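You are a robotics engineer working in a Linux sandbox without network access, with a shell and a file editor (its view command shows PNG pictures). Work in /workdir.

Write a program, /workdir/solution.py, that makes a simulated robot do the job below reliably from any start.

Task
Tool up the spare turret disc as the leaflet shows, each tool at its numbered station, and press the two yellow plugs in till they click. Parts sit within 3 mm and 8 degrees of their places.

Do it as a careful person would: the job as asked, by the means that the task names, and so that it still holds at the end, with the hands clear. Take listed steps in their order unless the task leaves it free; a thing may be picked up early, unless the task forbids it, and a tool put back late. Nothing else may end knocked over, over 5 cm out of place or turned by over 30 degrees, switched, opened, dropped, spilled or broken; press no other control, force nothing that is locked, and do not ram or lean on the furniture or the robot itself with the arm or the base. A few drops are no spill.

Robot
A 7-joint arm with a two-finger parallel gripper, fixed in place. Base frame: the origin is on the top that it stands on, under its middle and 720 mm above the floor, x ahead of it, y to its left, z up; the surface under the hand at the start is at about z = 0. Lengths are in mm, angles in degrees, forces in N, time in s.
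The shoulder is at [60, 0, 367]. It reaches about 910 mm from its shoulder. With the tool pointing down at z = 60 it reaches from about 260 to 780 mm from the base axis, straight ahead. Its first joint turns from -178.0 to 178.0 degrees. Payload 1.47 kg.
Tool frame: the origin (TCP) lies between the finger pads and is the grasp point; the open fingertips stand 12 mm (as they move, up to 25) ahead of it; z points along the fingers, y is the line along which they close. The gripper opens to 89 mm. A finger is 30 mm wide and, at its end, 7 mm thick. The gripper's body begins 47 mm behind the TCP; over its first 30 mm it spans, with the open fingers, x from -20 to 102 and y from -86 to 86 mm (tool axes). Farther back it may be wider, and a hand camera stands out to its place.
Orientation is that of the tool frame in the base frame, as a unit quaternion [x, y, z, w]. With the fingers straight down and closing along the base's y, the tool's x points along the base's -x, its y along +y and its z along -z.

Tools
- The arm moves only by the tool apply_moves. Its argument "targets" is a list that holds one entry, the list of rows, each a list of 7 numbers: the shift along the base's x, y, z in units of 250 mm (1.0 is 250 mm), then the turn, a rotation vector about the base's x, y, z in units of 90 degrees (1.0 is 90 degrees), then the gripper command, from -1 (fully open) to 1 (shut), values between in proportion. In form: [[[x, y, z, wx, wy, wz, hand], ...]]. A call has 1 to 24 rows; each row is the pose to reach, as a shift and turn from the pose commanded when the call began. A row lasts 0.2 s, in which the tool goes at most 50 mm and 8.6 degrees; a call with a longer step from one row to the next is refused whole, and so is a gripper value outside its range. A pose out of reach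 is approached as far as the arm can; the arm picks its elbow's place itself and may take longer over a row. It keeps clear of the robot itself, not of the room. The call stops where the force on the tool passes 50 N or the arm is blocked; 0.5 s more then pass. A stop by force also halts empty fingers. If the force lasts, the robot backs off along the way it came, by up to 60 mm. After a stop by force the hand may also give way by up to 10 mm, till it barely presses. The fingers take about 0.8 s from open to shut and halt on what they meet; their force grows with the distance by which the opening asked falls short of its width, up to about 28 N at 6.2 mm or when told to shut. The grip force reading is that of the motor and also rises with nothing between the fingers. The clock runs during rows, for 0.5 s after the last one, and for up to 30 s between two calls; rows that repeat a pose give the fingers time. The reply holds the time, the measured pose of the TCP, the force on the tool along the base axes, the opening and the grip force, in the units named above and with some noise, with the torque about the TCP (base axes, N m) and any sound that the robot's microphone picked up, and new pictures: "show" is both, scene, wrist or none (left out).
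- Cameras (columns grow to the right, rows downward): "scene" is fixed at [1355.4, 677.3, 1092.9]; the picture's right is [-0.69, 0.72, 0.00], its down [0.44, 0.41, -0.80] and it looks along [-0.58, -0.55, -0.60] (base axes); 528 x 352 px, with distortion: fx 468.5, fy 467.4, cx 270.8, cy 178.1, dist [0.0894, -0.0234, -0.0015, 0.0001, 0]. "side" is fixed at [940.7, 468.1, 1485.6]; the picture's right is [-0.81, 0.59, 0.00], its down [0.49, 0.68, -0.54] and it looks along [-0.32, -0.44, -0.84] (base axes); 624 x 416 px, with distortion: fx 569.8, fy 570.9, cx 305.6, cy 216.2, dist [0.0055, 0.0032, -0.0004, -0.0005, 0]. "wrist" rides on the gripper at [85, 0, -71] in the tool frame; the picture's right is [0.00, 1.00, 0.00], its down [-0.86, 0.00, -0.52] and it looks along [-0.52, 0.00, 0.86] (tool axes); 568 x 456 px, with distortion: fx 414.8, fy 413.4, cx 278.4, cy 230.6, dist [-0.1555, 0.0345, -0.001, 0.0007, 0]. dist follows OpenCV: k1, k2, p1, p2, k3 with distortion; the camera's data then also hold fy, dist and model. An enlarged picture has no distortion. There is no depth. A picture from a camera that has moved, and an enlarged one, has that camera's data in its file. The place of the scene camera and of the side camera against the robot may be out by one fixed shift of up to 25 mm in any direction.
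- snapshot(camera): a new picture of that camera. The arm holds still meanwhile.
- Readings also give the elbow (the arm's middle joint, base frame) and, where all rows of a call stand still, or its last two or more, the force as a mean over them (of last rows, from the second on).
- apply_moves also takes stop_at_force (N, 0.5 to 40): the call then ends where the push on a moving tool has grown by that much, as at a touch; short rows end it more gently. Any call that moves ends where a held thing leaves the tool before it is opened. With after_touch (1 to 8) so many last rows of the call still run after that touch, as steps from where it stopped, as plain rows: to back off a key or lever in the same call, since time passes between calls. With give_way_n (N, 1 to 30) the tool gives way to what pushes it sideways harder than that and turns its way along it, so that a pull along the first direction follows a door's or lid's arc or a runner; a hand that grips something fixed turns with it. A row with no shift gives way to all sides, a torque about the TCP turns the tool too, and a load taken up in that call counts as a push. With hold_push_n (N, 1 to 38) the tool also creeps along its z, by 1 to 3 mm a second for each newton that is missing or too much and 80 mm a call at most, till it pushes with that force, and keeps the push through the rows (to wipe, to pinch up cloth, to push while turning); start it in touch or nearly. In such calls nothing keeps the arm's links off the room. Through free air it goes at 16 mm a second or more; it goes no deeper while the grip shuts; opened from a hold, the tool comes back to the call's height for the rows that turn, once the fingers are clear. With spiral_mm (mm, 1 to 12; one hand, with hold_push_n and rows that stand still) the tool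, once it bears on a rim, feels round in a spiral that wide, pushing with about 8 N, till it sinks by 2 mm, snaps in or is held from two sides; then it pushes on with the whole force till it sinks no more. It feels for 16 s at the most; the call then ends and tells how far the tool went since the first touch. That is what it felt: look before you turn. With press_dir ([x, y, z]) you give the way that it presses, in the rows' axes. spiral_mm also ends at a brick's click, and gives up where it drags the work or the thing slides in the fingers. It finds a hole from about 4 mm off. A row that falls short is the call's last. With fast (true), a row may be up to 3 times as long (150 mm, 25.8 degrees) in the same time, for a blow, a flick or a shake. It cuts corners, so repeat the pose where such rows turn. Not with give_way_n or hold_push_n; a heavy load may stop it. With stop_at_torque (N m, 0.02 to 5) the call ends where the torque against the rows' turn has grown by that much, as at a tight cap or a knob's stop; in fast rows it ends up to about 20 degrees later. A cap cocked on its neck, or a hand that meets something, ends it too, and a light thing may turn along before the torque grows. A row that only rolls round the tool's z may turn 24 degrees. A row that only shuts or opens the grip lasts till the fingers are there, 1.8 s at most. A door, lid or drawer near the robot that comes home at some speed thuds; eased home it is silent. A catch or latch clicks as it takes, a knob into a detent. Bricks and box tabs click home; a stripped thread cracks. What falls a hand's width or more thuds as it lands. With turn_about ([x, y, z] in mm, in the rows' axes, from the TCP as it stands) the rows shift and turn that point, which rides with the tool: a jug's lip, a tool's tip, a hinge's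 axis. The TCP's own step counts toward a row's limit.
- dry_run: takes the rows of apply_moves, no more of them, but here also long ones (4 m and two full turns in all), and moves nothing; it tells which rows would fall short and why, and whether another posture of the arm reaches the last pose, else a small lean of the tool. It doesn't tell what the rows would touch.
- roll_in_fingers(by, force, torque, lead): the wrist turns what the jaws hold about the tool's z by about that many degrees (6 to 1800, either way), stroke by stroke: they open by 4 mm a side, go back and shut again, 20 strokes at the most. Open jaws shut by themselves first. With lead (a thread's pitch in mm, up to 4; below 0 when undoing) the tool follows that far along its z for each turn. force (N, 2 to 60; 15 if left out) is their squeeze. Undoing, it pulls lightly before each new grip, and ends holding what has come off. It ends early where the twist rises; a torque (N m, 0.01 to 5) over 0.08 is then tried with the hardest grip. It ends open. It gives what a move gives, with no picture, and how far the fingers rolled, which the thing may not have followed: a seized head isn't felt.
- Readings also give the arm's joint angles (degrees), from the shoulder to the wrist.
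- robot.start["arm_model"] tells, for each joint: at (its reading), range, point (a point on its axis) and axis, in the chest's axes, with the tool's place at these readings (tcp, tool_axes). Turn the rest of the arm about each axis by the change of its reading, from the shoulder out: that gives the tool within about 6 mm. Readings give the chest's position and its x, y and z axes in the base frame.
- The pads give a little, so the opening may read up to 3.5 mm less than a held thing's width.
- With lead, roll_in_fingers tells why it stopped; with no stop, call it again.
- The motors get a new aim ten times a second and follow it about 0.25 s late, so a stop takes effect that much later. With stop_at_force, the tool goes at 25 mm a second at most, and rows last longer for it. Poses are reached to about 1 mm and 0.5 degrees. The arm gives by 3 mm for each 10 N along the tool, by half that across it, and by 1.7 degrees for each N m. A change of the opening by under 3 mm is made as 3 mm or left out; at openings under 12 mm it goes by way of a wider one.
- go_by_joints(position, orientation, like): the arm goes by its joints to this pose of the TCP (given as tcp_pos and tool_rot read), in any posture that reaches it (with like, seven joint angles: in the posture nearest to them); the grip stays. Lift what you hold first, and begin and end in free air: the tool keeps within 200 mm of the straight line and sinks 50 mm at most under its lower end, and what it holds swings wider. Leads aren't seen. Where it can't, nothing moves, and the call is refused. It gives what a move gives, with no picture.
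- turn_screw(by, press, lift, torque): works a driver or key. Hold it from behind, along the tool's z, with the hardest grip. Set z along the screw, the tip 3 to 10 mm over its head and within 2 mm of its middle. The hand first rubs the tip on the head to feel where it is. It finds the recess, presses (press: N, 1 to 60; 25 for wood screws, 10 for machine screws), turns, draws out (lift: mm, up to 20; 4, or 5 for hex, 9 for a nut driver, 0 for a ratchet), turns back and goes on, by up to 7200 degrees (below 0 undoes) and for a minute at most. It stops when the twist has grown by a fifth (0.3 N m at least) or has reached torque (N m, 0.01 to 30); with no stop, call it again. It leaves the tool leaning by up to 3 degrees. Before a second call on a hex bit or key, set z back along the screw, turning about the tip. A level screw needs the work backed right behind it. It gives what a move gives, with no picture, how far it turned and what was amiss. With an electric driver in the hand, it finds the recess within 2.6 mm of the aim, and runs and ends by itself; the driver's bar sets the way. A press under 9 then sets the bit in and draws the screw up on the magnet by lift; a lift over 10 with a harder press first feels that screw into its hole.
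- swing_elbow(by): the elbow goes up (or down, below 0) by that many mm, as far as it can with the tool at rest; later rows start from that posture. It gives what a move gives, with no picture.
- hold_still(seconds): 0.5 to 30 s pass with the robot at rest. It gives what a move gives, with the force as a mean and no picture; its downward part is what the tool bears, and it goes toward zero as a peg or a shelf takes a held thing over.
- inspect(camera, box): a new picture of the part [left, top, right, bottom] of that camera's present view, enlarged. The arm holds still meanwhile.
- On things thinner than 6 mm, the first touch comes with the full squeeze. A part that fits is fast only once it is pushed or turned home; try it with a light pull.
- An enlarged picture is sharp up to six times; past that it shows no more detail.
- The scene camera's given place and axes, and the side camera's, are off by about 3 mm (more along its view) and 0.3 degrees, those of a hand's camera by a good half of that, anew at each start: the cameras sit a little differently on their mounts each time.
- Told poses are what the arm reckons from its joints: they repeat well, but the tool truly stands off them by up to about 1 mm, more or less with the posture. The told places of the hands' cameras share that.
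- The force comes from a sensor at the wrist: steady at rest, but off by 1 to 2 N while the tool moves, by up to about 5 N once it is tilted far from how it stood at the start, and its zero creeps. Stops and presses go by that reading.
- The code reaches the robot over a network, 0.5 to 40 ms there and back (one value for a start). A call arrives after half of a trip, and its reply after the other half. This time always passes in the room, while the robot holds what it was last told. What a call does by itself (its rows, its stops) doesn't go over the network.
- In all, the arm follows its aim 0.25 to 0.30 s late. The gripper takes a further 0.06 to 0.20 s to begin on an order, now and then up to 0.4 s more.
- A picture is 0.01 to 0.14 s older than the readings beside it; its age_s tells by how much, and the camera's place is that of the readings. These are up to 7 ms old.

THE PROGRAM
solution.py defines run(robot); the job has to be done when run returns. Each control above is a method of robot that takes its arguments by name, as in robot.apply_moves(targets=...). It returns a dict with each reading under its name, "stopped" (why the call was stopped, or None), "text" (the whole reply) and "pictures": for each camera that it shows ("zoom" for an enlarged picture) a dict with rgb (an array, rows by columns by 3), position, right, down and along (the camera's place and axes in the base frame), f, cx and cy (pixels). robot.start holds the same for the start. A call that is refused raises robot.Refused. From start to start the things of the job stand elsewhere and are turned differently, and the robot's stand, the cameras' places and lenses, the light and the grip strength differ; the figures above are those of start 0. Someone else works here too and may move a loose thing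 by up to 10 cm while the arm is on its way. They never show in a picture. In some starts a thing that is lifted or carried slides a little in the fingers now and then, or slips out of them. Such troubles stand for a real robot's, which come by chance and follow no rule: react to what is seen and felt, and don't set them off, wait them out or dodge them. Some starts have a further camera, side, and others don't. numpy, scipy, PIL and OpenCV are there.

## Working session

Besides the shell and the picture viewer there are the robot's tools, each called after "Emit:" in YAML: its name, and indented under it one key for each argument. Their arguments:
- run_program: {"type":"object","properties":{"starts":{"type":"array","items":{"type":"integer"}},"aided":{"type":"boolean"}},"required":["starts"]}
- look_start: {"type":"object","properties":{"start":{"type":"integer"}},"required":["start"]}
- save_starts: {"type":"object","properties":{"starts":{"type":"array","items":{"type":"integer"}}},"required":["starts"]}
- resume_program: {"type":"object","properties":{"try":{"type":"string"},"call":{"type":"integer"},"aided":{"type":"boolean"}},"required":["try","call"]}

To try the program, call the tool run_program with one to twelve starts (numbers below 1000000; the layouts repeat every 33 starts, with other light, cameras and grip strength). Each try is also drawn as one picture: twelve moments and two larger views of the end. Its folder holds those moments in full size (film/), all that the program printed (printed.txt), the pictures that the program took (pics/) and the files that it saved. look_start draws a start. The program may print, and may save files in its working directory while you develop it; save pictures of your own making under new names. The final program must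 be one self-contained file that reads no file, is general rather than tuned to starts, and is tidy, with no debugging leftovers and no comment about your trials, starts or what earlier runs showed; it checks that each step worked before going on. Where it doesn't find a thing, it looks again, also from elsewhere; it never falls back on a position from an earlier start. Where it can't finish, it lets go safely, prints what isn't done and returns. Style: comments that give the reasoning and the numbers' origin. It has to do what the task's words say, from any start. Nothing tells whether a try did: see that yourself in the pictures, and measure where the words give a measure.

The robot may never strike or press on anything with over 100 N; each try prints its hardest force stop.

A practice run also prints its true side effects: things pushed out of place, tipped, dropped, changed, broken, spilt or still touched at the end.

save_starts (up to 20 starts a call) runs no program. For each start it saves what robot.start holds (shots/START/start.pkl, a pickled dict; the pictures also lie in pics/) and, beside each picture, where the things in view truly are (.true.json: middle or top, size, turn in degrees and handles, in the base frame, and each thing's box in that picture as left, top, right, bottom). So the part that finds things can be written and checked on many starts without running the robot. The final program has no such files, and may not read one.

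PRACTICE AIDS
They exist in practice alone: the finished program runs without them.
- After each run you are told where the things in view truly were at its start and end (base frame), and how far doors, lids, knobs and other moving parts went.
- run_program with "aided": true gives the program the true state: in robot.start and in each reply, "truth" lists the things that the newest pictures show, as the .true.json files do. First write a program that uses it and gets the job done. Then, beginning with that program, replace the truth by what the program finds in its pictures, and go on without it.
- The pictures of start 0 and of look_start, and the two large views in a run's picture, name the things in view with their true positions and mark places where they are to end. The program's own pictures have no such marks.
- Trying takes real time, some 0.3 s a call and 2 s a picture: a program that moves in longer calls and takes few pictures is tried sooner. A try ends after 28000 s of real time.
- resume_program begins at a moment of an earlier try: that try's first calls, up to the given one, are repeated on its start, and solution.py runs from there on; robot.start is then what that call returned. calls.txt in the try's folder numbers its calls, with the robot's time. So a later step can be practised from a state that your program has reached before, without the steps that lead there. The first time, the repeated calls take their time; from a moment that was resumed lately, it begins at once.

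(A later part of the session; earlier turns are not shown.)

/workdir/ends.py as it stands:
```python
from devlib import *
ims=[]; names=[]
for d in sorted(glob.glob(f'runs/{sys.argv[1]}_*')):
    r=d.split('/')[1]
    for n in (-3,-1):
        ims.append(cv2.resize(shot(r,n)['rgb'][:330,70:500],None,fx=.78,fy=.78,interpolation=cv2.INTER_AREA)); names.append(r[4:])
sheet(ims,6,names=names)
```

Emit:
run_program:
  starts: [169,170,171,172,173,174,175,176,177,178,179]

```text
start 169: the program ran to its end; ended at 774 s after 498 calls; force stops 0; side effects: none; picture: runs/051_start169/film.png
truly, at the start (base frame, mm): round tool holder middle [613.0, -83.0, 32.0], turned -121.0 degrees; brass reducing sleeve middle [308.0, -91.0, 19.0], turned -1.0 degrees; spot drill middle [-93.0, -286.0, 45.0], turned 180.0 degrees; round tool holder middle [685.0, -299.0, 32.0], turned -161.0 degrees; brass reducing sleeve middle [-73.0, -332.0, 19.0], turned -61.0 degrees; twist drill middle [19.0, -286.0, 66.0], turned 180.0 degrees; round tool holder middle [479.0, -51.0, 32.0], turned -62.0 degrees; brass reducing sleeve middle [-139.0, -329.0, 19.0], turned -144.0 degrees; countersink middle [-192.0, -397.0, 44.0], turned -175.0 degrees; round tool holder middle [480.0, -10.0, 32.0], turned -65.0 degrees; brass reducing sleeve middle [48.0, -380.0, 19.0], turned -95.0 degrees; thread tap middle [-37.0, -286.0, 56.0], turned 180.0 degrees; square turning holder middle [303.0, -371.0, 41.0], turned 123.0 degrees; square turning holder middle [403.0, -370.0, 33.0], turned -141.0 degrees; yellow blanking plug middle [518.0, -290.0, 39.0], turned 180.0 degrees; yellow blanking plug middle [584.0, -290.0, 39.0], turned 180.0 degrees
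truly, at the end (base frame, mm): round tool holder middle [200.0, -190.0, 52.0], turned -125.0 degrees; brass reducing sleeve middle [200.0, -190.0, 77.0], turned -59.0 degrees; spot drill middle [200.0, -190.0, 96.0], turned -114.0 degrees; round tool holder middle [200.0, -370.0, 52.0], turned 114.0 degrees; brass reducing sleeve middle [110.0, -280.0, 77.0], turned -43.0 degrees; twist drill middle [110.0, -280.0, 117.0], turned -151.0 degrees; round tool holder middle [110.0, -280.0, 52.0], turned -21.0 degrees; brass reducing sleeve middle [290.0, -280.0, 77.0], turned -96.0 degrees; countersink middle [200.0, -369.0, 100.0], turned -138.0 degrees; round tool holder middle [290.0, -280.0, 52.0], turned -51.0 degrees; brass reducing sleeve middle [200.0, -370.0, 77.0], turned -81.0 degrees; thread tap middle [290.0, -280.0, 107.0], turned -89.0 degrees; square turning holder middle [274.0, -355.0, 53.0], turned -45.0 degrees; square turning holder middle [126.0, -206.0, 53.0], turned 134.0 degrees; yellow blanking plug middle [136.0, -344.0, 53.0], turned 134.0 degrees; yellow blanking plug middle [264.0, -216.0, 53.0], turned 162.0 degrees
countersink at station 5: the countersink slipped out of the fingers
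The disc is tooled up.

start 170: the program ran to its end; ended at 766 s after 489 calls; force stops 0; side effects: none; picture: runs/051_start170/film.png
truly, at the start (base frame, mm): round tool holder middle [304.0, 237.0, 32.0], turned 83.0 degrees; brass reducing sleeve middle [306.0, -208.0, 19.0], turned 121.0 degrees; spot drill middle [207.0, -127.0, 45.0], turned -135.0 degrees; round tool holder middle [732.0, 252.0, 32.0], turned -107.0 degrees; brass reducing sleeve middle [97.0, -230.0, 19.0], turned -25.0 degrees; twist drill middle [286.0, -47.0, 66.0], turned -135.0 degrees; round tool holder middle [807.0, 359.0, 32.0], turned 58.0 degrees; brass reducing sleeve middle [272.0, -127.0, 19.0], turned 62.0 degrees; countersink middle [168.0, -166.0, 49.0], turned -135.0 degrees; round tool holder middle [566.0, 528.0, 32.0], turned 61.0 degrees; brass reducing sleeve middle [456.0, -117.0, 19.0], turned -104.0 degrees; thread tap middle [247.0, -87.0, 56.0], turned -135.0 degrees; square turning holder middle [411.0, 315.0, 14.0], turned 115.0 degrees; square turning holder middle [676.0, 119.0, 33.0], turned 30.0 degrees; yellow blanking plug middle [642.0, 303.0, 39.0], turned -135.0 degrees; yellow blanking plug middle [689.0, 349.0, 39.0], turned -135.0 degrees
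truly, at the end (base frame, mm): round tool holder middle [347.0, 21.0, 52.0], turned -173.0 degrees; brass reducing sleeve middle [474.0, 148.0, 77.0], turned 180.0 degrees; spot drill middle [346.0, 148.0, 96.0], turned -41.0 degrees; round tool holder middle [474.0, 21.0, 52.0], turned -102.0 degrees; brass reducing sleeve middle [473.0, 21.0, 77.0], turned 49.0 degrees; twist drill middle [347.0, 21.0, 117.0], turned -117.0 degrees; round tool holder middle [474.0, 148.0, 52.0], turned -108.0 degrees; brass reducing sleeve middle [347.0, 22.0, 77.0], turned 112.0 degrees; countersink middle [473.0, 21.0, 100.0], turned -74.0 degrees; round tool holder middle [347.0, 148.0, 52.0], turned 49.0 degrees; brass reducing sleeve middle [346.0, 148.0, 77.0], turned -57.0 degrees; thread tap middle [473.0, 148.0, 107.0], turned -39.0 degrees; square turning holder middle [515.0, 85.0, 53.0], turned 1.0 degrees; square turning holder middle [305.0, 85.0, 53.0], turned 180.0 degrees; yellow blanking plug middle [410.0, -5.0, 53.0], turned -167.0 degrees; yellow blanking plug middle [410.0, 175.0, 53.0], turned -135.0 degrees
round holder at station 5: the round holder slipped out of the fingers
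The disc is tooled up.

start 171: the program ran to its end; ended at 724 s after 451 calls; force stops 0; side effects: none; picture: runs/051_start171/film.png
truly, at the start (base frame, mm): round tool holder middle [309.0, -418.0, 32.0], turned 123.0 degrees; brass reducing sleeve middle [-84.0, -277.0, 19.0], turned -133.0 degrees; spot drill middle [-93.0, -236.0, 45.0], turned -180.0 degrees; round tool holder middle [435.0, 21.0, 32.0], turned -109.0 degrees; brass reducing sleeve middle [-218.0, -257.0, 19.0], turned -119.0 degrees; twist drill middle [19.0, -236.0, 66.0], turned -180.0 degrees; round tool holder middle [677.0, -256.0, 32.0], turned 78.0 degrees; brass reducing sleeve middle [-93.0, -164.0, 25.0], turned -180.0 degrees; countersink middle [-130.0, -366.0, 44.0], turned 152.0 degrees; round tool holder middle [575.0, -53.0, 32.0], turned 17.0 degrees; brass reducing sleeve middle [21.0, -318.0, 19.0], turned 70.0 degrees; thread tap middle [-37.0, -236.0, 56.0], turned 180.0 degrees; square turning holder middle [685.0, -138.0, 33.0], turned 53.0 degrees; square turning holder middle [337.0, -305.0, 33.0], turned 58.0 degrees; yellow blanking plug middle [518.0, -240.0, 39.0], turned -180.0 degrees; yellow blanking plug middle [584.0, -240.0, 39.0], turned -180.0 degrees
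truly, at the end (base frame, mm): round tool holder middle [200.0, -140.0, 52.0], turned 172.0 degrees; brass reducing sleeve middle [110.0, -230.0, 77.0], turned -120.0 degrees; spot drill middle [200.0, -140.0, 96.0], turned -106.0 degrees; round tool holder middle [200.0, -320.0, 52.0], turned 163.0 degrees; brass reducing sleeve middle [200.0, -140.0, 77.0], turned -40.0 degrees; twist drill middle [110.0, -230.0, 117.0], turned -158.0 degrees; round tool holder middle [110.0, -230.0, 52.0], turned -47.0 degrees; brass reducing sleeve middle [290.0, -231.0, 77.0], turned -123.0 degrees; countersink middle [200.0, -319.0, 100.0], turned -148.0 degrees; round tool holder middle [290.0, -230.0, 52.0], turned -34.0 degrees; brass reducing sleeve middle [200.0, -320.0, 77.0], turned 109.0 degrees; thread tap middle [290.0, -231.0, 107.0], turned -91.0 degrees; square turning holder middle [126.0, -156.0, 53.0], turned 135.0 degrees; square turning holder middle [274.0, -305.0, 53.0], turned -45.0 degrees; yellow blanking plug middle [136.0, -294.0, 53.0], turned 126.0 degrees; yellow blanking plug middle [264.0, -166.0, 53.0], turned 164.0 degrees
The disc is tooled up.

start 172: the program ran to its end; ended at 762 s after 486 calls; force stops 0; side effects: none; picture: runs/051_start172/film.png
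truly, at the start (base frame, mm): round tool holder middle [471.0, -103.0, 32.0], turned 82.0 degrees; brass reducing sleeve middle [-60.0, -367.0, 19.0], turned -105.0 degrees; spot drill middle [7.0, -286.0, 45.0], turned 180.0 degrees; round tool holder middle [499.0, -494.0, 32.0], turned 84.0 degrees; brass reducing sleeve middle [36.0, -384.0, 19.0], turned -1.0 degrees; twist drill middle [119.0, -286.0, 66.0], turned 180.0 degrees; round tool holder middle [424.0, -461.0, 32.0], turned 62.0 degrees; brass reducing sleeve middle [264.0, -97.0, 19.0], turned 10.0 degrees; countersink middle [-143.0, -226.0, 44.0], turned -136.0 degrees; round tool holder middle [762.0, -184.0, 32.0], turned 107.0 degrees; brass reducing sleeve middle [-49.0, -214.0, 25.0], turned 180.0 degrees; thread tap middle [63.0, -286.0, 56.0], turned 180.0 degrees; square turning holder middle [639.0, -55.0, 33.0], turned 24.0 degrees; square turning holder middle [657.0, -483.0, 33.0], turned -108.0 degrees; yellow blanking plug middle [618.0, -290.0, 39.0], turned 180.0 degrees; yellow blanking plug middle [684.0, -290.0, 39.0], turned 180.0 degrees
truly, at the end (base frame, mm): round tool holder middle [390.0, -280.0, 52.0], turned 35.0 degrees; brass reducing sleeve middle [300.0, -370.0, 77.0], turned -59.0 degrees; spot drill middle [300.0, -191.0, 96.0], turned -93.0 degrees; round tool holder middle [210.0, -280.0, 52.0], turned 75.0 degrees; brass reducing sleeve middle [210.0, -280.0, 77.0], turned 41.0 degrees; twist drill middle [210.0, -280.0, 117.0], turned -160.0 degrees; round tool holder middle [300.0, -370.0, 52.0], turned 87.0 degrees; brass reducing sleeve middle [390.0, -281.0, 77.0], turned 8.0 degrees; countersink middle [300.0, -370.0, 100.0], turned -63.0 degrees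; round tool holder middle [300.0, -190.0, 52.0], turned 85.0 degrees; brass reducing sleeve middle [300.0, -191.0, 77.0], turned -131.0 degrees; thread tap middle [390.0, -281.0, 107.0], turned -99.0 degrees; square turning holder middle [374.0, -354.0, 53.0], turned -45.0 degrees; square turning holder middle [226.0, -206.0, 53.0], turned 135.0 degrees; yellow blanking plug middle [236.0, -344.0, 53.0], turned 149.0 degrees; yellow blanking plug middle [364.0, -217.0, 53.0], turned -179.0 degrees
square holder at station 2: the fingers did not get hold of the square holder
The disc is tooled up.

start 173: the program ran to its end; ended at 752 s after 471 calls; force stops 0; side effects: none; picture: runs/051_start173/film.png
truly, at the start (base frame, mm): round tool holder middle [526.0, -49.0, 32.0], turned -9.0 degrees; brass reducing sleeve middle [57.0, -366.0, 19.0], turned 62.0 degrees; spot drill middle [7.0, -286.0, 45.0], turned -180.0 degrees; round tool holder middle [610.0, -87.0, 32.0], turned 124.0 degrees; twist drill middle [119.0, -286.0, 66.0], turned -180.0 degrees; round tool holder middle [692.0, -71.0, 32.0], turned 54.0 degrees; brass reducing sleeve middle [280.0, -140.0, 19.0], turned -125.0 degrees; countersink middle [-119.0, -291.0, 44.0], turned -54.0 degrees; round tool holder middle [368.0, -435.0, 32.0], turned 9.0 degrees; brass reducing sleeve middle [-86.0, -381.0, 19.0], turned 60.0 degrees; thread tap middle [63.0, -286.0, 56.0], turned 180.0 degrees; square turning holder middle [520.0, -400.0, 33.0], turned -65.0 degrees; square turning holder middle [420.0, -142.0, 18.0], turned -166.0 degrees; yellow blanking plug middle [618.0, -290.0, 39.0], turned -180.0 degrees; yellow blanking plug middle [684.0, -290.0, 39.0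], turned -180.0 degrees
truly, at the end (base frame, mm): round tool holder middle [210.0, -280.0, 52.0], turned 55.0 degrees; brass reducing sleeve middle [390.0, -281.0, 77.0], turned 107.0 degrees; spot drill middle [299.0, -190.0, 96.0], turned -92.0 degrees; round tool holder middle [300.0, -190.0, 52.0], turned 104.0 degrees; brass reducing sleeve middle [211.0, -280.0, 77.0], turned -165.0 degrees; twist drill middle [211.0, -280.0, 117.0], turned -169.0 degrees; round tool holder middle [390.0, -280.0, 52.0], turned -1.0 degrees; brass reducing sleeve middle [300.0, -370.0, 77.0], turned -99.0 degrees; countersink middle [300.0, -370.0, 100.0], turned 1.0 degrees; round tool holder middle [300.0, -370.0, 52.0], turned 34.0 degrees; brass reducing sleeve middle [300.0, -190.0, 77.0], turned 129.0 degrees; thread tap middle [390.0, -280.0, 107.0], turned -92.0 degrees; square turning holder middle [226.0, -206.0, 53.0], turned 135.0 degrees; square turning holder middle [374.0, -354.0, 53.0], turned -45.0 degrees; yellow blanking plug middle [364.0, -216.0, 53.0], turned 175.0 degrees; yellow blanking plug middle [236.0, -344.0, 53.0], turned 152.0 degrees
The disc is tooled up.

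start 174: the program ran to its end; ended at 882 s after 562 calls; force stops 0; side effects: none; picture: runs/051_start174/film.png
truly, at the start (base frame, mm): round tool holder middle [383.0, 359.0, 32.0], turned -92.0 degrees; brass reducing sleeve middle [529.0, -105.0, 19.0], turned 15.0 degrees; round tool holder middle [702.0, 155.0, 32.0], turned -119.0 degrees; brass reducing sleeve middle [103.0, -258.0, 19.0], turned -109.0 degrees; twist drill middle [286.0, -47.0, 66.0], turned -135.0 degrees; round tool holder middle [528.0, 534.0, 32.0], turned 58.0 degrees; brass reducing sleeve middle [245.0, -284.0, 19.0], turned 34.0 degrees; countersink middle [323.0, -245.0, 44.0], turned 36.0 degrees; round tool holder middle [423.0, 389.0, 32.0], turned -82.0 degrees; brass reducing sleeve middle [371.0, -129.0, 19.0], turned 42.0 degrees; thread tap middle [247.0, -87.0, 56.0], turned -135.0 degrees; square turning holder middle [603.0, -16.0, 33.0], turned 15.0 degrees; square turning holder middle [777.0, 377.0, 33.0], turned 15.0 degrees; yellow blanking plug middle [642.0, 303.0, 39.0], turned -135.0 degrees; yellow blanking plug middle [689.0, 349.0, 39.0], turned -135.0 degrees
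truly, at the end (base frame, mm): round tool holder middle [474.0, 148.0, 52.0], turned -51.0 degrees; brass reducing sleeve middle [473.0, 149.0, 77.0], turned 35.0 degrees; spot drill middle [347.0, 148.0, 96.0], turned -44.0 degrees; round tool holder middle [347.0, 21.0, 52.0], turned -36.0 degrees; brass reducing sleeve middle [474.0, 21.0, 77.0], turned -35.0 degrees; twist drill middle [347.0, 21.0, 117.0], turned -132.0 degrees; round tool holder middle [474.0, 21.0, 52.0], turned 19.0 degrees; brass reducing sleeve middle [347.0, 21.0, 77.0], turned 84.0 degrees; countersink middle [474.0, 21.0, 100.0], turned -60.0 degrees; round tool holder middle [346.0, 149.0, 52.0], turned -93.0 degrees; brass reducing sleeve middle [346.0, 148.0, 77.0], turned 116.0 degrees; thread tap middle [473.0, 149.0, 107.0], turned -46.0 degrees; square turning holder middle [305.0, 85.0, 53.0], turned -180.0 degrees; square turning holder middle [515.0, 85.0, 53.0], turned 0.0 degrees; yellow blanking plug middle [410.0, -5.0, 53.0], turned -168.0 degrees; yellow blanking plug middle [410.0, 175.0, 53.0], turned -135.0 degrees
countersink at station 5: the countersink slipped out of the fingers
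spot drill at station 1: the spot drill slipped out of the fingers
The disc is tooled up.

start 175: the program ran to its end; ended at 727 s after 456 calls; force stops 0; side effects: none; picture: runs/051_start175/film.png
truly, at the start (base frame, mm): round tool holder middle [765.0, -273.0, 32.0], turned -93.0 degrees; brass reducing sleeve middle [69.0, -214.0, 25.0], turned 180.0 degrees; spot drill middle [-43.0, -286.0, 45.0], turned 180.0 degrees; round tool holder middle [400.0, -63.0, 32.0], turned 132.0 degrees; brass reducing sleeve middle [122.0, -436.0, 19.0], turned 104.0 degrees; twist drill middle [69.0, -286.0, 66.0], turned 180.0 degrees; round tool holder middle [287.0, -72.0, 32.0], turned 118.0 degrees; brass reducing sleeve middle [329.0, -132.0, 19.0], turned -73.0 degrees; countersink middle [-159.0, -251.0, 44.0], turned 150.0 degrees; round tool holder middle [545.0, -443.0, 32.0], turned 130.0 degrees; brass reducing sleeve middle [-58.0, -413.0, 19.0], turned 178.0 degrees; thread tap middle [13.0, -286.0, 56.0], turned 180.0 degrees; square turning holder middle [458.0, -385.0, 18.0], turned -149.0 degrees; square turning holder middle [625.0, -132.0, 33.0], turned 60.0 degrees; yellow blanking plug middle [568.0, -290.0, 39.0], turned 180.0 degrees; yellow blanking plug middle [634.0, -290.0, 39.0], turned 180.0 degrees
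truly, at the end (base frame, mm): round tool holder middle [250.0, -190.0, 52.0], turned 60.0 degrees; brass reducing sleeve middle [249.0, -190.0, 77.0], turned -141.0 degrees; spot drill middle [249.0, -190.0, 96.0], turned -92.0 degrees; round tool holder middle [250.0, -370.0, 52.0], turned 55.0 degrees; brass reducing sleeve middle [250.0, -370.0, 77.0], turned 138.0 degrees; twist drill middle [160.0, -280.0, 117.0], turned -166.0 degrees; round tool holder middle [160.0, -280.0, 52.0], turned 54.0 degrees; brass reducing sleeve middle [160.0, -280.0, 77.0], turned -158.0 degrees; countersink middle [249.0, -369.0, 100.0], turned -142.0 degrees; round tool holder middle [340.0, -280.0, 52.0], turned 113.0 degrees; brass reducing sleeve middle [339.0, -281.0, 77.0], turned -126.0 degrees; thread tap middle [339.0, -280.0, 107.0], turned -92.0 degrees; square turning holder middle [324.0, -355.0, 53.0], turned -45.0 degrees; square turning holder middle [176.0, -206.0, 53.0], turned 135.0 degrees; yellow blanking plug middle [314.0, -216.0, 53.0], turned 159.0 degrees; yellow blanking plug middle [186.0, -344.0, 53.0], turned 129.0 degrees
The disc is tooled up.

start 176: the program ran to its end; ended at 643 s after 425 calls; force stops 0; side effects: none; picture: runs/051_start176/film.png
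truly, at the start (base frame, mm): round tool holder middle [540.0, -102.0, 32.0], turned -20.0 degrees; brass reducing sleeve middle [113.0, -283.0, 19.0], turned -45.0 degrees; spot drill middle [57.0, -236.0, 45.0], turned 180.0 degrees; round tool holder middle [492.0, -14.0, 32.0], turned -132.0 degrees; brass reducing sleeve middle [266.0, -60.0, 19.0], turned -90.0 degrees; twist drill middle [169.0, -236.0, 66.0], turned 180.0 degrees; round tool holder middle [592.0, -416.0, 32.0], turned -57.0 degrees; brass reducing sleeve middle [44.0, -402.0, 19.0], turned 144.0 degrees; countersink middle [254.0, -393.0, 44.0], turned -35.0 degrees; round tool holder middle [518.0, -332.0, 32.0], turned -84.0 degrees; brass reducing sleeve middle [-33.0, -416.0, 19.0], turned -157.0 degrees; thread tap middle [113.0, -236.0, 56.0], turned 180.0 degrees; square turning holder middle [335.0, -75.0, 33.0], turned -101.0 degrees; square turning holder middle [753.0, -62.0, 33.0], turned 92.0 degrees; yellow blanking plug middle [668.0, -240.0, 39.0], turned 180.0 degrees; yellow blanking plug middle [734.0, -240.0, 39.0], turned 180.0 degrees
truly, at the end (base frame, mm): round tool holder middle [350.0, -320.0, 52.0], turned 39.0 degrees; brass reducing sleeve middle [260.0, -230.0, 77.0], turned -30.0 degrees; spot drill middle [349.0, -141.0, 96.0], turned -96.0 degrees; round tool holder middle [260.0, -230.0, 52.0], turned 165.0 degrees; brass reducing sleeve middle [349.0, -320.0, 77.0], turned -121.0 degrees; twist drill middle [260.0, -230.0, 117.0], turned -166.0 degrees; round tool holder middle [350.0, -140.0, 52.0], turned -49.0 degrees; brass reducing sleeve middle [349.0, -140.0, 77.0], turned -153.0 degrees; countersink middle [349.0, -320.0, 100.0], turned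 -22.0 degrees; round tool holder middle [440.0, -230.0, 52.0], turned -113.0 degrees; brass reducing sleeve middle [439.0, -231.0, 77.0], turned -82.0 degrees; thread tap middle [439.0, -231.0, 107.0], turned -176.0 degrees; square turning holder middle [424.0, -304.0, 53.0], turned -45.0 degrees; square turning holder middle [276.0, -156.0, 53.0], turned 135.0 degrees; yellow blanking plug middle [286.0, -294.0, 53.0], turned 142.0 degrees; yellow blanking plug middle [414.0, -167.0, 53.0], turned 170.0 degrees
The disc is tooled up.

start 177: the program ran to its end; ended at 742 s after 473 calls; force stops 0; side effects: none; picture: runs/051_start177/film.png
truly, at the start (base frame, mm): round tool holder middle [436.0, -160.0, 38.0], turned 180.0 degrees; brass reducing sleeve middle [262.0, -83.0, 19.0], turned -145.0 degrees; spot drill middle [-43.0, -236.0, 45.0], turned 180.0 degrees; round tool holder middle [331.0, -9.0, 32.0], turned -154.0 degrees; brass reducing sleeve middle [-63.0, -386.0, 19.0], turned 47.0 degrees; twist drill middle [69.0, -236.0, 66.0], turned 180.0 degrees; round tool holder middle [418.0, 0.0, 32.0], turned 72.0 degrees; brass reducing sleeve middle [-108.0, -287.0, 19.0], turned -139.0 degrees; countersink middle [91.0, -305.0, 44.0], turned -120.0 degrees; round tool holder middle [531.0, -439.0, 32.0], turned -38.0 degrees; brass reducing sleeve middle [20.0, -406.0, 19.0], turned 4.0 degrees; thread tap middle [13.0, -236.0, 56.0], turned 180.0 degrees; square turning holder middle [417.0, -358.0, 18.0], turned -63.0 degrees; square turning holder middle [752.0, -265.0, 33.0], turned 72.0 degrees; yellow blanking plug middle [568.0, -240.0, 39.0], turned 180.0 degrees; yellow blanking plug middle [634.0, -240.0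, 39.0], turned 180.0 degrees
truly, at the end (base frame, mm): round tool holder middle [160.0, -230.0, 52.0], turned 135.0 degrees; brass reducing sleeve middle [249.0, -140.0, 77.0], turned -86.0 degrees; spot drill middle [249.0, -140.0, 96.0], turned -104.0 degrees; round tool holder middle [250.0, -320.0, 52.0], turned 176.0 degrees; brass reducing sleeve middle [160.0, -230.0, 77.0], turned 90.0 degrees; twist drill middle [160.0, -230.0, 117.0], turned -154.0 degrees; round tool holder middle [250.0, -140.0, 52.0], turned 60.0 degrees; brass reducing sleeve middle [339.0, -230.0, 77.0], turned -90.0 degrees; countersink middle [250.0, -320.0, 100.0], turned -100.0 degrees; round tool holder middle [340.0, -230.0, 52.0], turned -62.0 degrees; brass reducing sleeve middle [250.0, -320.0, 77.0], turned 38.0 degrees; thread tap middle [339.0, -230.0, 107.0], turned -104.0 degrees; square turning holder middle [324.0, -304.0, 53.0], turned -45.0 degrees; square turning holder middle [176.0, -156.0, 53.0], turned 135.0 degrees; yellow blanking plug middle [314.0, -166.0, 53.0], turned -180.0 degrees; yellow blanking plug middle [186.0, -294.0, 53.0], turned 145.0 degrees
countersink at station 5: the countersink slipped out of the fingers
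spot drill at station 1: the spot drill slipped out of the fingers
The disc is tooled up.

start 178: the program ran to its end; ended at 771 s after 478 calls; force stops 0; side effects: none; picture: runs/051_start178/film.png
truly, at the start (base frame, mm): round tool holder middle [430.0, -172.0, 20.0], turned 144.0 degrees; spot drill middle [7.0, -286.0, 45.0], turned 180.0 degrees; round tool holder middle [411.0, -378.0, 40.0], turned -111.0 degrees; brass reducing sleeve middle [-130.0, -243.0, 19.0], turned 28.0 degrees; twist drill middle [119.0, -286.0, 66.0], turned 180.0 degrees; round tool holder middle [498.0, -67.0, 32.0], turned -97.0 degrees; countersink middle [-82.0, -410.0, 44.0], turned -4.0 degrees; round tool holder middle [760.0, -131.0, 32.0], turned -23.0 degrees; brass reducing sleeve middle [165.0, -443.0, 19.0], turned 126.0 degrees; thread tap middle [63.0, -286.0, 56.0], turned 180.0 degrees; square turning holder middle [656.0, -437.0, 33.0], turned -94.0 degrees; square turning holder middle [535.0, -358.0, 33.0], turned 57.0 degrees; yellow blanking plug middle [618.0, -290.0, 39.0], turned 180.0 degrees; yellow blanking plug middle [684.0, -290.0, 39.0], turned 180.0 degrees
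truly, at the end (base frame, mm): round tool holder middle [210.0, -280.0, 52.0], turned 150.0 degrees; brass reducing sleeve middle [300.0, -190.0, 77.0], turned 21.0 degrees; spot drill middle [300.0, -190.0, 96.0], turned -107.0 degrees; round tool holder middle [390.0, -280.0, 52.0], turned -129.0 degrees; brass reducing sleeve middle [210.0, -280.0, 77.0], turned 9.0 degrees; twist drill middle [209.0, -280.0, 117.0], turned -162.0 degrees; round tool holder middle [300.0, -190.0, 52.0], turned -124.0 degrees; brass reducing sleeve middle [390.0, -280.0, 77.0], turned 122.0 degrees; countersink middle [300.0, -369.0, 100.0], turned 50.0 degrees; round tool holder middle [300.0, -370.0, 52.0], turned -46.0 degrees; brass reducing sleeve middle [300.0, -370.0, 77.0], turned 133.0 degrees; thread tap middle [390.0, -280.0, 107.0], turned -91.0 degrees; square turning holder middle [226.0, -206.0, 53.0], turned 135.0 degrees; square turning holder middle [374.0, -355.0, 53.0], turned -45.0 degrees; yellow blanking plug middle [364.0, -216.0, 53.0], turned 179.0 degrees; yellow blanking plug middle [236.0, -344.0, 53.0], turned 139.0 degrees
sleeve at station 1: the sleeve slipped out of the fingers
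The disc is tooled up.

start 179: the program ran to its end; ended at 975 s after 671 calls; force stops 0; side effects: none; picture: runs/051_start179/film.png
truly, at the start (base frame, mm): round tool holder middle [331.0, 340.0, 32.0], turned -69.0 degrees; brass reducing sleeve middle [298.0, -172.0, 19.0], turned -113.0 degrees; spot drill middle [172.0, -162.0, 45.0], turned -135.0 degrees; round tool holder middle [461.0, 169.0, 36.0], turned -120.0 degrees; brass reducing sleeve middle [247.0, -249.0, 19.0], turned -121.0 degrees; twist drill middle [251.0, -83.0, 66.0], turned -135.0 degrees; round tool holder middle [345.0, 250.0, 32.0], turned 43.0 degrees; brass reducing sleeve middle [177.0, 83.0, 19.0], turned 104.0 degrees; countersink middle [441.0, -98.0, 44.0], turned 41.0 degrees; round tool holder middle [745.0, 358.0, 32.0], turned 121.0 degrees; brass reducing sleeve middle [134.0, -322.0, 19.0], turned 151.0 degrees; thread tap middle [211.0, -122.0, 56.0], turned -135.0 degrees; square turning holder middle [591.0, 30.0, 33.0], turned -127.0 degrees; square turning holder middle [498.0, 436.0, 33.0], turned 143.0 degrees; yellow blanking plug middle [607.0, 267.0, 39.0], turned -135.0 degrees; yellow blanking plug middle [653.0, 314.0, 39.0], turned -135.0 degrees
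truly, at the end (base frame, mm): round tool holder middle [439.0, 113.0, 52.0], turned -71.0 degrees; brass reducing sleeve middle [439.0, 113.0, 77.0], turned -59.0 degrees; spot drill middle [311.0, 112.0, 96.0], turned -40.0 degrees; round tool holder middle [311.0, -14.0, 52.0], turned 176.0 degrees; brass reducing sleeve middle [438.0, -14.0, 77.0], turned -62.0 degrees; twist drill middle [261.0, -29.0, 6.0], turned 47.0 degrees; round tool holder middle [438.0, -14.0, 52.0], turned 18.0 degrees; brass reducing sleeve middle [311.0, -14.0, 77.0], turned 43.0 degrees; countersink middle [438.0, -14.0, 100.0], turned 56.0 degrees; round tool holder middle [311.0, 113.0, 52.0], turned -150.0 degrees; brass reducing sleeve middle [311.0, 112.0, 77.0], turned -90.0 degrees; thread tap middle [439.0, 113.0, 107.0], turned -39.0 degrees; square turning holder middle [480.0, 49.0, 53.0], turned 0.0 degrees; square turning holder middle [270.0, 50.0, 53.0], turned -179.0 degrees; yellow blanking plug middle [375.0, -40.0, 53.0], turned -161.0 degrees; yellow blanking plug middle [375.0, 140.0, 53.0], turned -137.0 degrees
square holder at station 6: the fingers did not get hold of the square holder
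twist drill at station 3: the twist drill slipped out of the fingers
twist drill at station 3: the hand can't get at the twist drill
twist drill at station 3: the hand can't get at the twist drill
twist drill at station 3: the hand can't get at the twist drill
twist drill at station 3: the hand can't get at the twist drill
twist drill at station 3: the hand can't get at the twist drill
twist drill at station 3: the hand can't get at the twist drill
twist drill at station 3: the hand can't get at the twist drill
twist drill at station 3: the hand can't get at the twist drill
Not done: twist drill at station 3
```

```bash
cd /workdir && python3 ends.py 051 && ls runs/051_start179/pics | grep png | tail -42 | tr '\n' ' ' && cat src/50_plan.py
```

```text
633_wrist.png 636_wrist.png 638_wrist.png 643_wrist.png 645_wrist.png 647_wrist.png 649_wrist.png 651_wrist.png 653_wrist.png 655_wrist.png 657_wrist.png 659_wrist.png 661_wrist.png 663_wrist.png 665_wrist.png 667_wrist.png 669_wrist.png 671_wrist.png 673_wrist.png 675_wrist.png 677_wrist.png 679_wrist.png 681_wrist.png 683_wrist.png 685_wrist.png 687_wrist.png 690_wrist.png 692_wrist.png 694_wrist.png 696_wrist.png 698_wrist.png 700_wrist.png 702_wrist.png 704_wrist.png 706_wrist.png 708_wrist.png 710_wrist.png 712_wrist.png 714_wrist.png 716_wrist.png 718_wrist.png 720_wrist.png 

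# ------------------------------------------------------------------ planning

# Choices are ranked by a cost: 1 is about what leaning the hand by 60 degrees is worth.

EASY_REACH = 450  # from the first joint's axis, about the middle of the arm's range


def is_on(table, points):
    return table.shape.distance(place(inverse(table.pose), points * [1, 1, 0] - Z)) < 0


def on_table(kind, spot, rot):
    """A part so turned, with its middle over a spot and its lowest point on the table."""
    T = pose(spot, rot) @ pose(-kind.middle)
    return Body(kind, raised(T, -place(T, kind.corners)[:, 2].min()))


class Space:
    """The free room over the bench, with these bodies on it.  Nothing moves sideways below `floor`."""

    def __init__(self, kinematics, bodies, floor):
        self.kinematics, self.floor = kinematics, floor
        self.relief = lru_cache(lambda margin: Relief(bodies, margin))

    def lift_for_arm(self, joints):
        """How much too low the forearm is, taken as 110 mm thick."""
        return 55 - self.relief(55).room(self.kinematics.forearm(joints))

    def lift_to_cross(self, tools, joints, cloud):
        """How much too low these poses are for moving sideways."""
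        points = place(tools, cloud)
        return np.max([25 - self.relief(14).room(points), self.floor - points[..., 2].min(1),
                       self.lift_for_arm(joints) + 20], axis=0)

    def postures(self, tools, guess=None):
        """The postures for these poses and their costs, which rise toward the limits and are infinite beyond."""
        joints, reached = self.kinematics.solve(tools, guess)
        spare = np.minimum(joints - self.kinematics.low, self.kinematics.high - joints)
        cost = 0.4 * np.exp(-spare / 15).sum(1) + 0.3 * ((joints[:, [2, 4, 6]] / [60, 90, 160]) ** 2).sum(1)
        return joints, np.where(reached & (self.lift_for_arm(joints) < 0), cost, np.inf)

    def viewpoints(self, about, joints, random):
        """Two poses and postures from which the camera has a close and open view of a place, from two sides."""
        yaw, pitch, distance = grid(np.arange(0, 360, 20) + 20 * random.random(), range(-15, 61, 15), (235, 290, 370)).T
        cameras = hand_rot(yaw, pitch) @ CAMERA_MOUNT[:3, :3]
        backs = -cameras[:, :, 2]
        tools = pose(about + backs * distance[:, None], cameras) @ inverse(CAMERA_MOUNT)
        postures, cost = self.postures(tools)
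        cost[self.lift_to_cross(tools, postures, hand_shape(OPEN).shell[::3]) > 0] = np.inf
        sights = about + ring(15, 0, n=6)[:, None] + backs[:, None, None] * np.arange(50, 235, 12)[:, None]
        cost += 4 * (self.relief(3).room(sights) < 0).mean(1) + distance / 70 + abs(angle_between(backs, Z) - 32) / 25
        for _ in range(2):
            k = np.argmin(cost + abs(postures - joints).max(1) / 100)
            if np.isfinite(cost[k]):
                joints = postures[k]
                yield tools[k], joints
                cost += np.maximum(42 - angle_between(backs, backs[k]), 0) / 8

    def free_spots(self, table, near):
        """A few places on the table, well apart, with room all round and in easy reach."""
        spots = cells_over((-700, -700), (700, 700), 20).reshape(-1, 2)
        spots = np.column_stack([spots, np.zeros(len(spots))])
        spots = spots[is_on(table, spots + ring(90, 0, n=8)[:, None]).all(0)]
        crowding = sum((self.relief(14).under(spots[:, None] + ring(r, 0)) > 1).mean(1) * weight
                       for r, weight in ((15, 1000), (40, 1000), (65, 10), (90, 3), (130, 1)))
        cost = crowding + abs(norm((spots - self.kinematics.shoulder)[:, :2]) - EASY_REACH) / 150
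        cost += norm(spots - near) / 500
        for _ in range(3):
            spot = spots[cost.argmin()]
            yield spot
            cost[norm(spots - spot) < 120] += 100


@lru_cache(None)
def grasps_on(kind, hold):
    """Poses of the tool in the part's frame that take it by this hold, and the cost of each.

    A good grasp has its contact spread wide, near the pads' middle and near the part's centre of weight,
    and does not show the part to the camera end on, for it would then hide both its foot and its hole.
    """
    frame = pose(hold.points.mean(0), swing(Y, hold.axis))
    contacts, outside = place(inverse(frame), hold.points), place(inverse(frame), kind.shell)
    proud = thinned(outside[abs(outside[:, 1]) > hold.width / 2 + 0.6] * [1, 0, 1], 2)
    outline = thinned(place(inverse(frame), kind.corners) * [1, 0, 1], 1)
    weight = place(inverse(frame), kind.skin[0].mean(0)) * [1, 0, 1]
    across, _, along = abs(contacts).max(0)
    tips = grid(*(np.arange(-n, n + 1) * step for n, step in ((7, 2 + across / 10), (0, 0), (11, 1.5 + along / 11))))
    poses, costs = [], []
    for yaw, pitch in grid([0] if kind.turned and hold.axis is Y else [0, 180], np.arange(-180, 180, 7.5)):
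        R = hand_rot(yaw, pitch)
        on_pad, beside, whole = ((points - tips[:, None]) @ R for points in (contacts, proud, outline))
        # The pads are 30 by 38 mm; their outer 1.5 mm are not counted on.
        touching = (abs(on_pad[..., 0]) < 13.5) & (abs(on_pad[..., 2] + 19) < 17.5)
        good = (touching.sum(1) >= 4) & ~((abs(beside[..., 0]) < 16.5) & (beside[..., 2] < 1.5)).any(1)
        good &= ~((abs(whole[..., 0]) < 28) & (whole[..., 2] + finger_tip(hold.width) < PALM)).any(1)
        share = touching[good] / touching[good].sum(1, keepdims=True)
        centre = share @ contacts
        spread = 1.5 + (share * norm(contacts - centre[:, None])).sum(1)
        x, _, z = ((centre - tips[good]) @ R).T
        costs.append((4 + 0.08 * norm(centre - weight)) / spread + (x / 20) ** 2 + ((z + 15) / 22) ** 2)
        poses.append(frame @ pose(tips[good] - finger_tip(hold.width) * R[:, 2], R))
    poses = np.concatenate(poses)
    off_axis = angle_between(unit(place(poses, CAMERA_MOUNT[:3, 3]) - kind.middle), Z)
    return poses, np.concatenate(costs) + 0.7 * np.exp(-(off_axis / 14) ** 2)


@dataclass
class Reach:
    """The hand at a part: its pose and posture, its opening when off the part, and how far it stops short."""
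    part: Body
    tool: np.ndarray
    joints: np.ndarray
    gap: float
    short: float


class Site:
    """A part where it is or is to be, and how well the hand can get at it there with each grasp.

    With `may_drop` the hand may let go that much above: the part is in its hole by then and slides home.
    """
    # Play between finger and part, room kept round other things, and the cost of making do with so little.
    FITS = [(9, 7, 0.0), (5, 3, 0.4), (2.5, 1, 1.5)]
    STEEPEST = 68

    def __init__(self, space, part, may_drop=0, headroom=1.5):
        self.space, self.part, self.may_drop, self.headroom = space, part, may_drop, headroom
        self.itself = Relief([part], 1)
        self.known = {}

    def frames(self, hold):
        """The part's pose, and those that a turned part can as well be thought to have."""
        rolls = np.zeros(1)
        if self.part.shape.turned and hold.axis is Y:
            up = self.part.pose[2, :3]
            rolls = np.arange(0, 360, 15) if abs(up[2]) > 0.97 else heading(up) + np.array([0, 180])
        return self.part.pose @ pose(rot=turn(Z, rolls))

    def lean_cost(self, tools):
        """The hand comes straight down, so the fingers have to close along a fairly level line."""
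        lean = angle_between(tools[..., :3, 2], -Z)
        return np.where((lean < self.STEEPEST) & (abs(tools[..., 2, 1]) < 0.55), (lean / 60) ** 2, np.inf)

    def least_costs(self, hold):
        """What each grasp costs here at the very least."""
        frames = self.frames(hold)
        tools = frames[::len(frames) // 4 or 1, None] @ grasps_on(self.part.shape, hold)[0]
        tips = place(tools, grid((-15, 15), [0], [finger_tip(hold.width)]))
        return np.where(tips[..., 2].min(-1) > 1, self.lean_cost(tools), np.inf).min(0)

    def shortfall(self, tools, width, gap, margin, mind_part=True):
        """How much higher each pose would have to be for the hand to keep its headroom over other things."""
        hand = hand_shape(round(gap))
        short = np.zeros(len(tools))
        for cloud in (hand.corners, hand.shell):
            left = np.flatnonzero(short <= self.may_drop)
            for some in in_lots(left, 50):
                points = place(tools[some], cloud)
                # The tips swing forward as they close.
                ahead = max(finger_tip(width) - finger_tip(gap), 0) * tools[some, None, :3, 2]
                short[some] = np.maximum(self.headroom - self.space.relief(margin).room(points + ahead), 0)
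                short[some[mind_part & (self.itself.room(points) < 0)]] = np.inf
        return short

    def rate(self, hold, numbers):
        """The cost here of each of these grasps, and the reach that goes with it."""
        new = [k for k in numbers if (hold, k) not in self.known]
        if new:
            frames = self.frames(hold)
            tools = (frames @ grasps_on(self.part.shape, hold)[0][new, None]).reshape(-1, 4, 4)
            lean = self.lean_cost(tools)
            fit, short, gap = np.full((3, len(tools)), np.inf)
            overhang = 26 * abs(tools[:, 2, 1]).min()  # of a slanting side over the pad that is to go under it
            for play, margin, cost in self.FITS:
                left = np.flatnonzero(np.isfinite(lean) & (fit > cost))
                opening = min(hold.width + 2 * (play + overhang), OPEN)
                above = self.shortfall(tools[left], hold.width, opening, margin)
                costs = np.where(above <= self.may_drop, cost + 0.1 * above, np.inf)
                better = costs < fit[left]
                fit[left[better]], short[left[better]], gap[left[better]] = costs[better], above[better], opening
            left, joints = np.flatnonzero(np.isfinite(fit)), np.zeros((len(tools), 7))
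            if len(left):
                joints[left], cost = self.space.postures(raised(tools[left], short[left]))
                _, cost_above = self.space.postures(raised(tools[left], 80), joints[left])
                fit[left] += lean[left] + np.maximum(cost, cost_above)
            for k, j in zip(new, fit.reshape(len(new), -1).argmin(1) + len(frames) * np.arange(len(new))):
                part = Body(self.part.shape, frames[j % len(frames)])
                self.known[hold, k] = fit[j], Reach(part, tools[j], joints[j], gap[j], short[j])
        return [self.known[hold, k] for k in numbers]


@dataclass
class Transfer:
    cost: float
    hold: Hold = None
    start: Reach = None
    end: Reach = None


def best_transfer(start, end, whim, most=9.0):
    """The cheapest way to take a part from one site to another in one grasp.

    Grasps are tried in the order of their least costs, till no better one can come.  `whim` adds
    to the costs, so that a second attempt need not repeat the first.
    """
    best = Transfer(most)
    for hold in start.part.shape.holds:
        own = grasps_on(start.part.shape, hold)[1]
        own = own + whim(len(own))
        least = own + start.least_costs(hold) + end.least_costs(hold) + 0.3
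        order = np.argsort(least)[:np.isfinite(least).sum()]
        while len(order) and least[order[0]] < best.cost:
            size = 24 if best.hold else 60
            numbers, order = order[:size], order[size:]
            starts = {k: rated for k, rated in zip(numbers, start.rate(hold, numbers)) if own[k] + rated[0] < best.cost}
            for (k, (there, taking)), (cost, leaving) in zip(starts.items(), end.rate(hold, list(starts))):
                if own[k] + there + cost < best.cost:
                    best = Transfer(own[k] + there + cost, hold, taking, leaving)
            if best.hold and len(order) and least[order[0]] > best.cost - 1.0:
                break
    return best if best.hold else Transfer(np.inf)


def pushers(space, part, way):
    """Poses in which the shut hand stands free behind a part, to push it toward that heading, the best first.

    The hand leans only to the side, for a slanting finger would wedge the part down.
    """
    along, hand, points = turn(Z, way) @ X, hand_shape(0).shell, place(part.pose, part.shape.shell)
    heart, across = place(part.pose, part.shape.heart), np.cross(Z, along)
    # The fingers are 30 mm thick either way.  They start 8 mm behind it and pass 3 mm over what it lies on.
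    behind = heart + (((points - heart) @ along).min() - 23) * along
    behind[2] = max(points[:, 2].min(), 0) + 3
    tools, costs, itself = [], [], Relief([part], 2)
    for lean, spin in grid((0, 20, -20, 35, -35, 50, -50), range(0, 360, 90)):
        R = turn(along, lean) @ hand_rot(way + spin)
        cloud = hand @ R.T
        tips = cloud[cloud[:, 2] < cloud[:, 2].min() + 7]
        for aside in (0, 6, -6, 12, -12):
            at = behind + (aside - tips.mean(0) @ across) * across - tips[:, 2].min() * Z
            if itself.room(cloud + at) > 0 and space.relief(1).room(cloud + at) > 0:
                tools.append(pose(at, R))
                costs.append((lean / 40) ** 2 + abs(aside) / 6)
    if not tools:
        return []
    joints, cost = space.postures(np.array(tools))
    cost += costs + space.postures(raised(np.array(tools), 80), joints)[1]
    return [(tools[k], joints[k]) for k in np.argsort(cost)[:np.isfinite(cost).sum()]]


def best_shove(space, part, table, whim):
    """How the shut fingers can push a part to where it lies freer: their first pose, its posture and their shift.

    None if there is no such way.
    """
    def crowding(clouds):
        """Low things are in the fingers' way, and high ones in that of the wider hand."""
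        return sum((space.relief(margin).under(clouds) > clouds[..., 2] + height).mean(-1)
                   for margin, height in ((7, 3), (14, 3), (25, 3), (55, 60)))

    points, heart = place(part.pose, part.shape.shell), place(part.pose, part.shape.heart)
    ways, lengths = grid(heading(part.pose[:3, 2]) + np.arange(0, 360, 15), (35, 60, 95, 140, 190)).T
    alongs = turn(Z, ways) @ X
    shifts = alongs * lengths[:, None]
    crowded, radii = crowding(points + shifts[:, None]), norm((heart + shifts - space.kinematics.shoulder)[:, :2])
    costs = 2 * crowded + lengths / 100 + whim(len(ways)) + abs(radii - EASY_REACH) / 300
    useful = (crowded <= 0.6 * crowding(points)) & is_on(table, heart + shifts + 50 * alongs)
    starts = lru_cache(partial(pushers, space, part))
    for k in sorted(np.flatnonzero(useful), key=costs.take):
        path = np.linspace(0, 1, 18)[:, None, None] * (shifts[k] + 8 * alongs[k])
        if space.relief(-4).room(points + path).min() < -4:
            continue
        for tool, joints in starts(ways[k]):
            if space.relief(1).room(place(tool, hand_shape(0).shell) + path).min() > 0:
                if np.isfinite(space.postures(pose(path[::4, 0]) @ tool, joints)[1]).all():
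                    return tool, joints, path[-1, 0]
    return None
```

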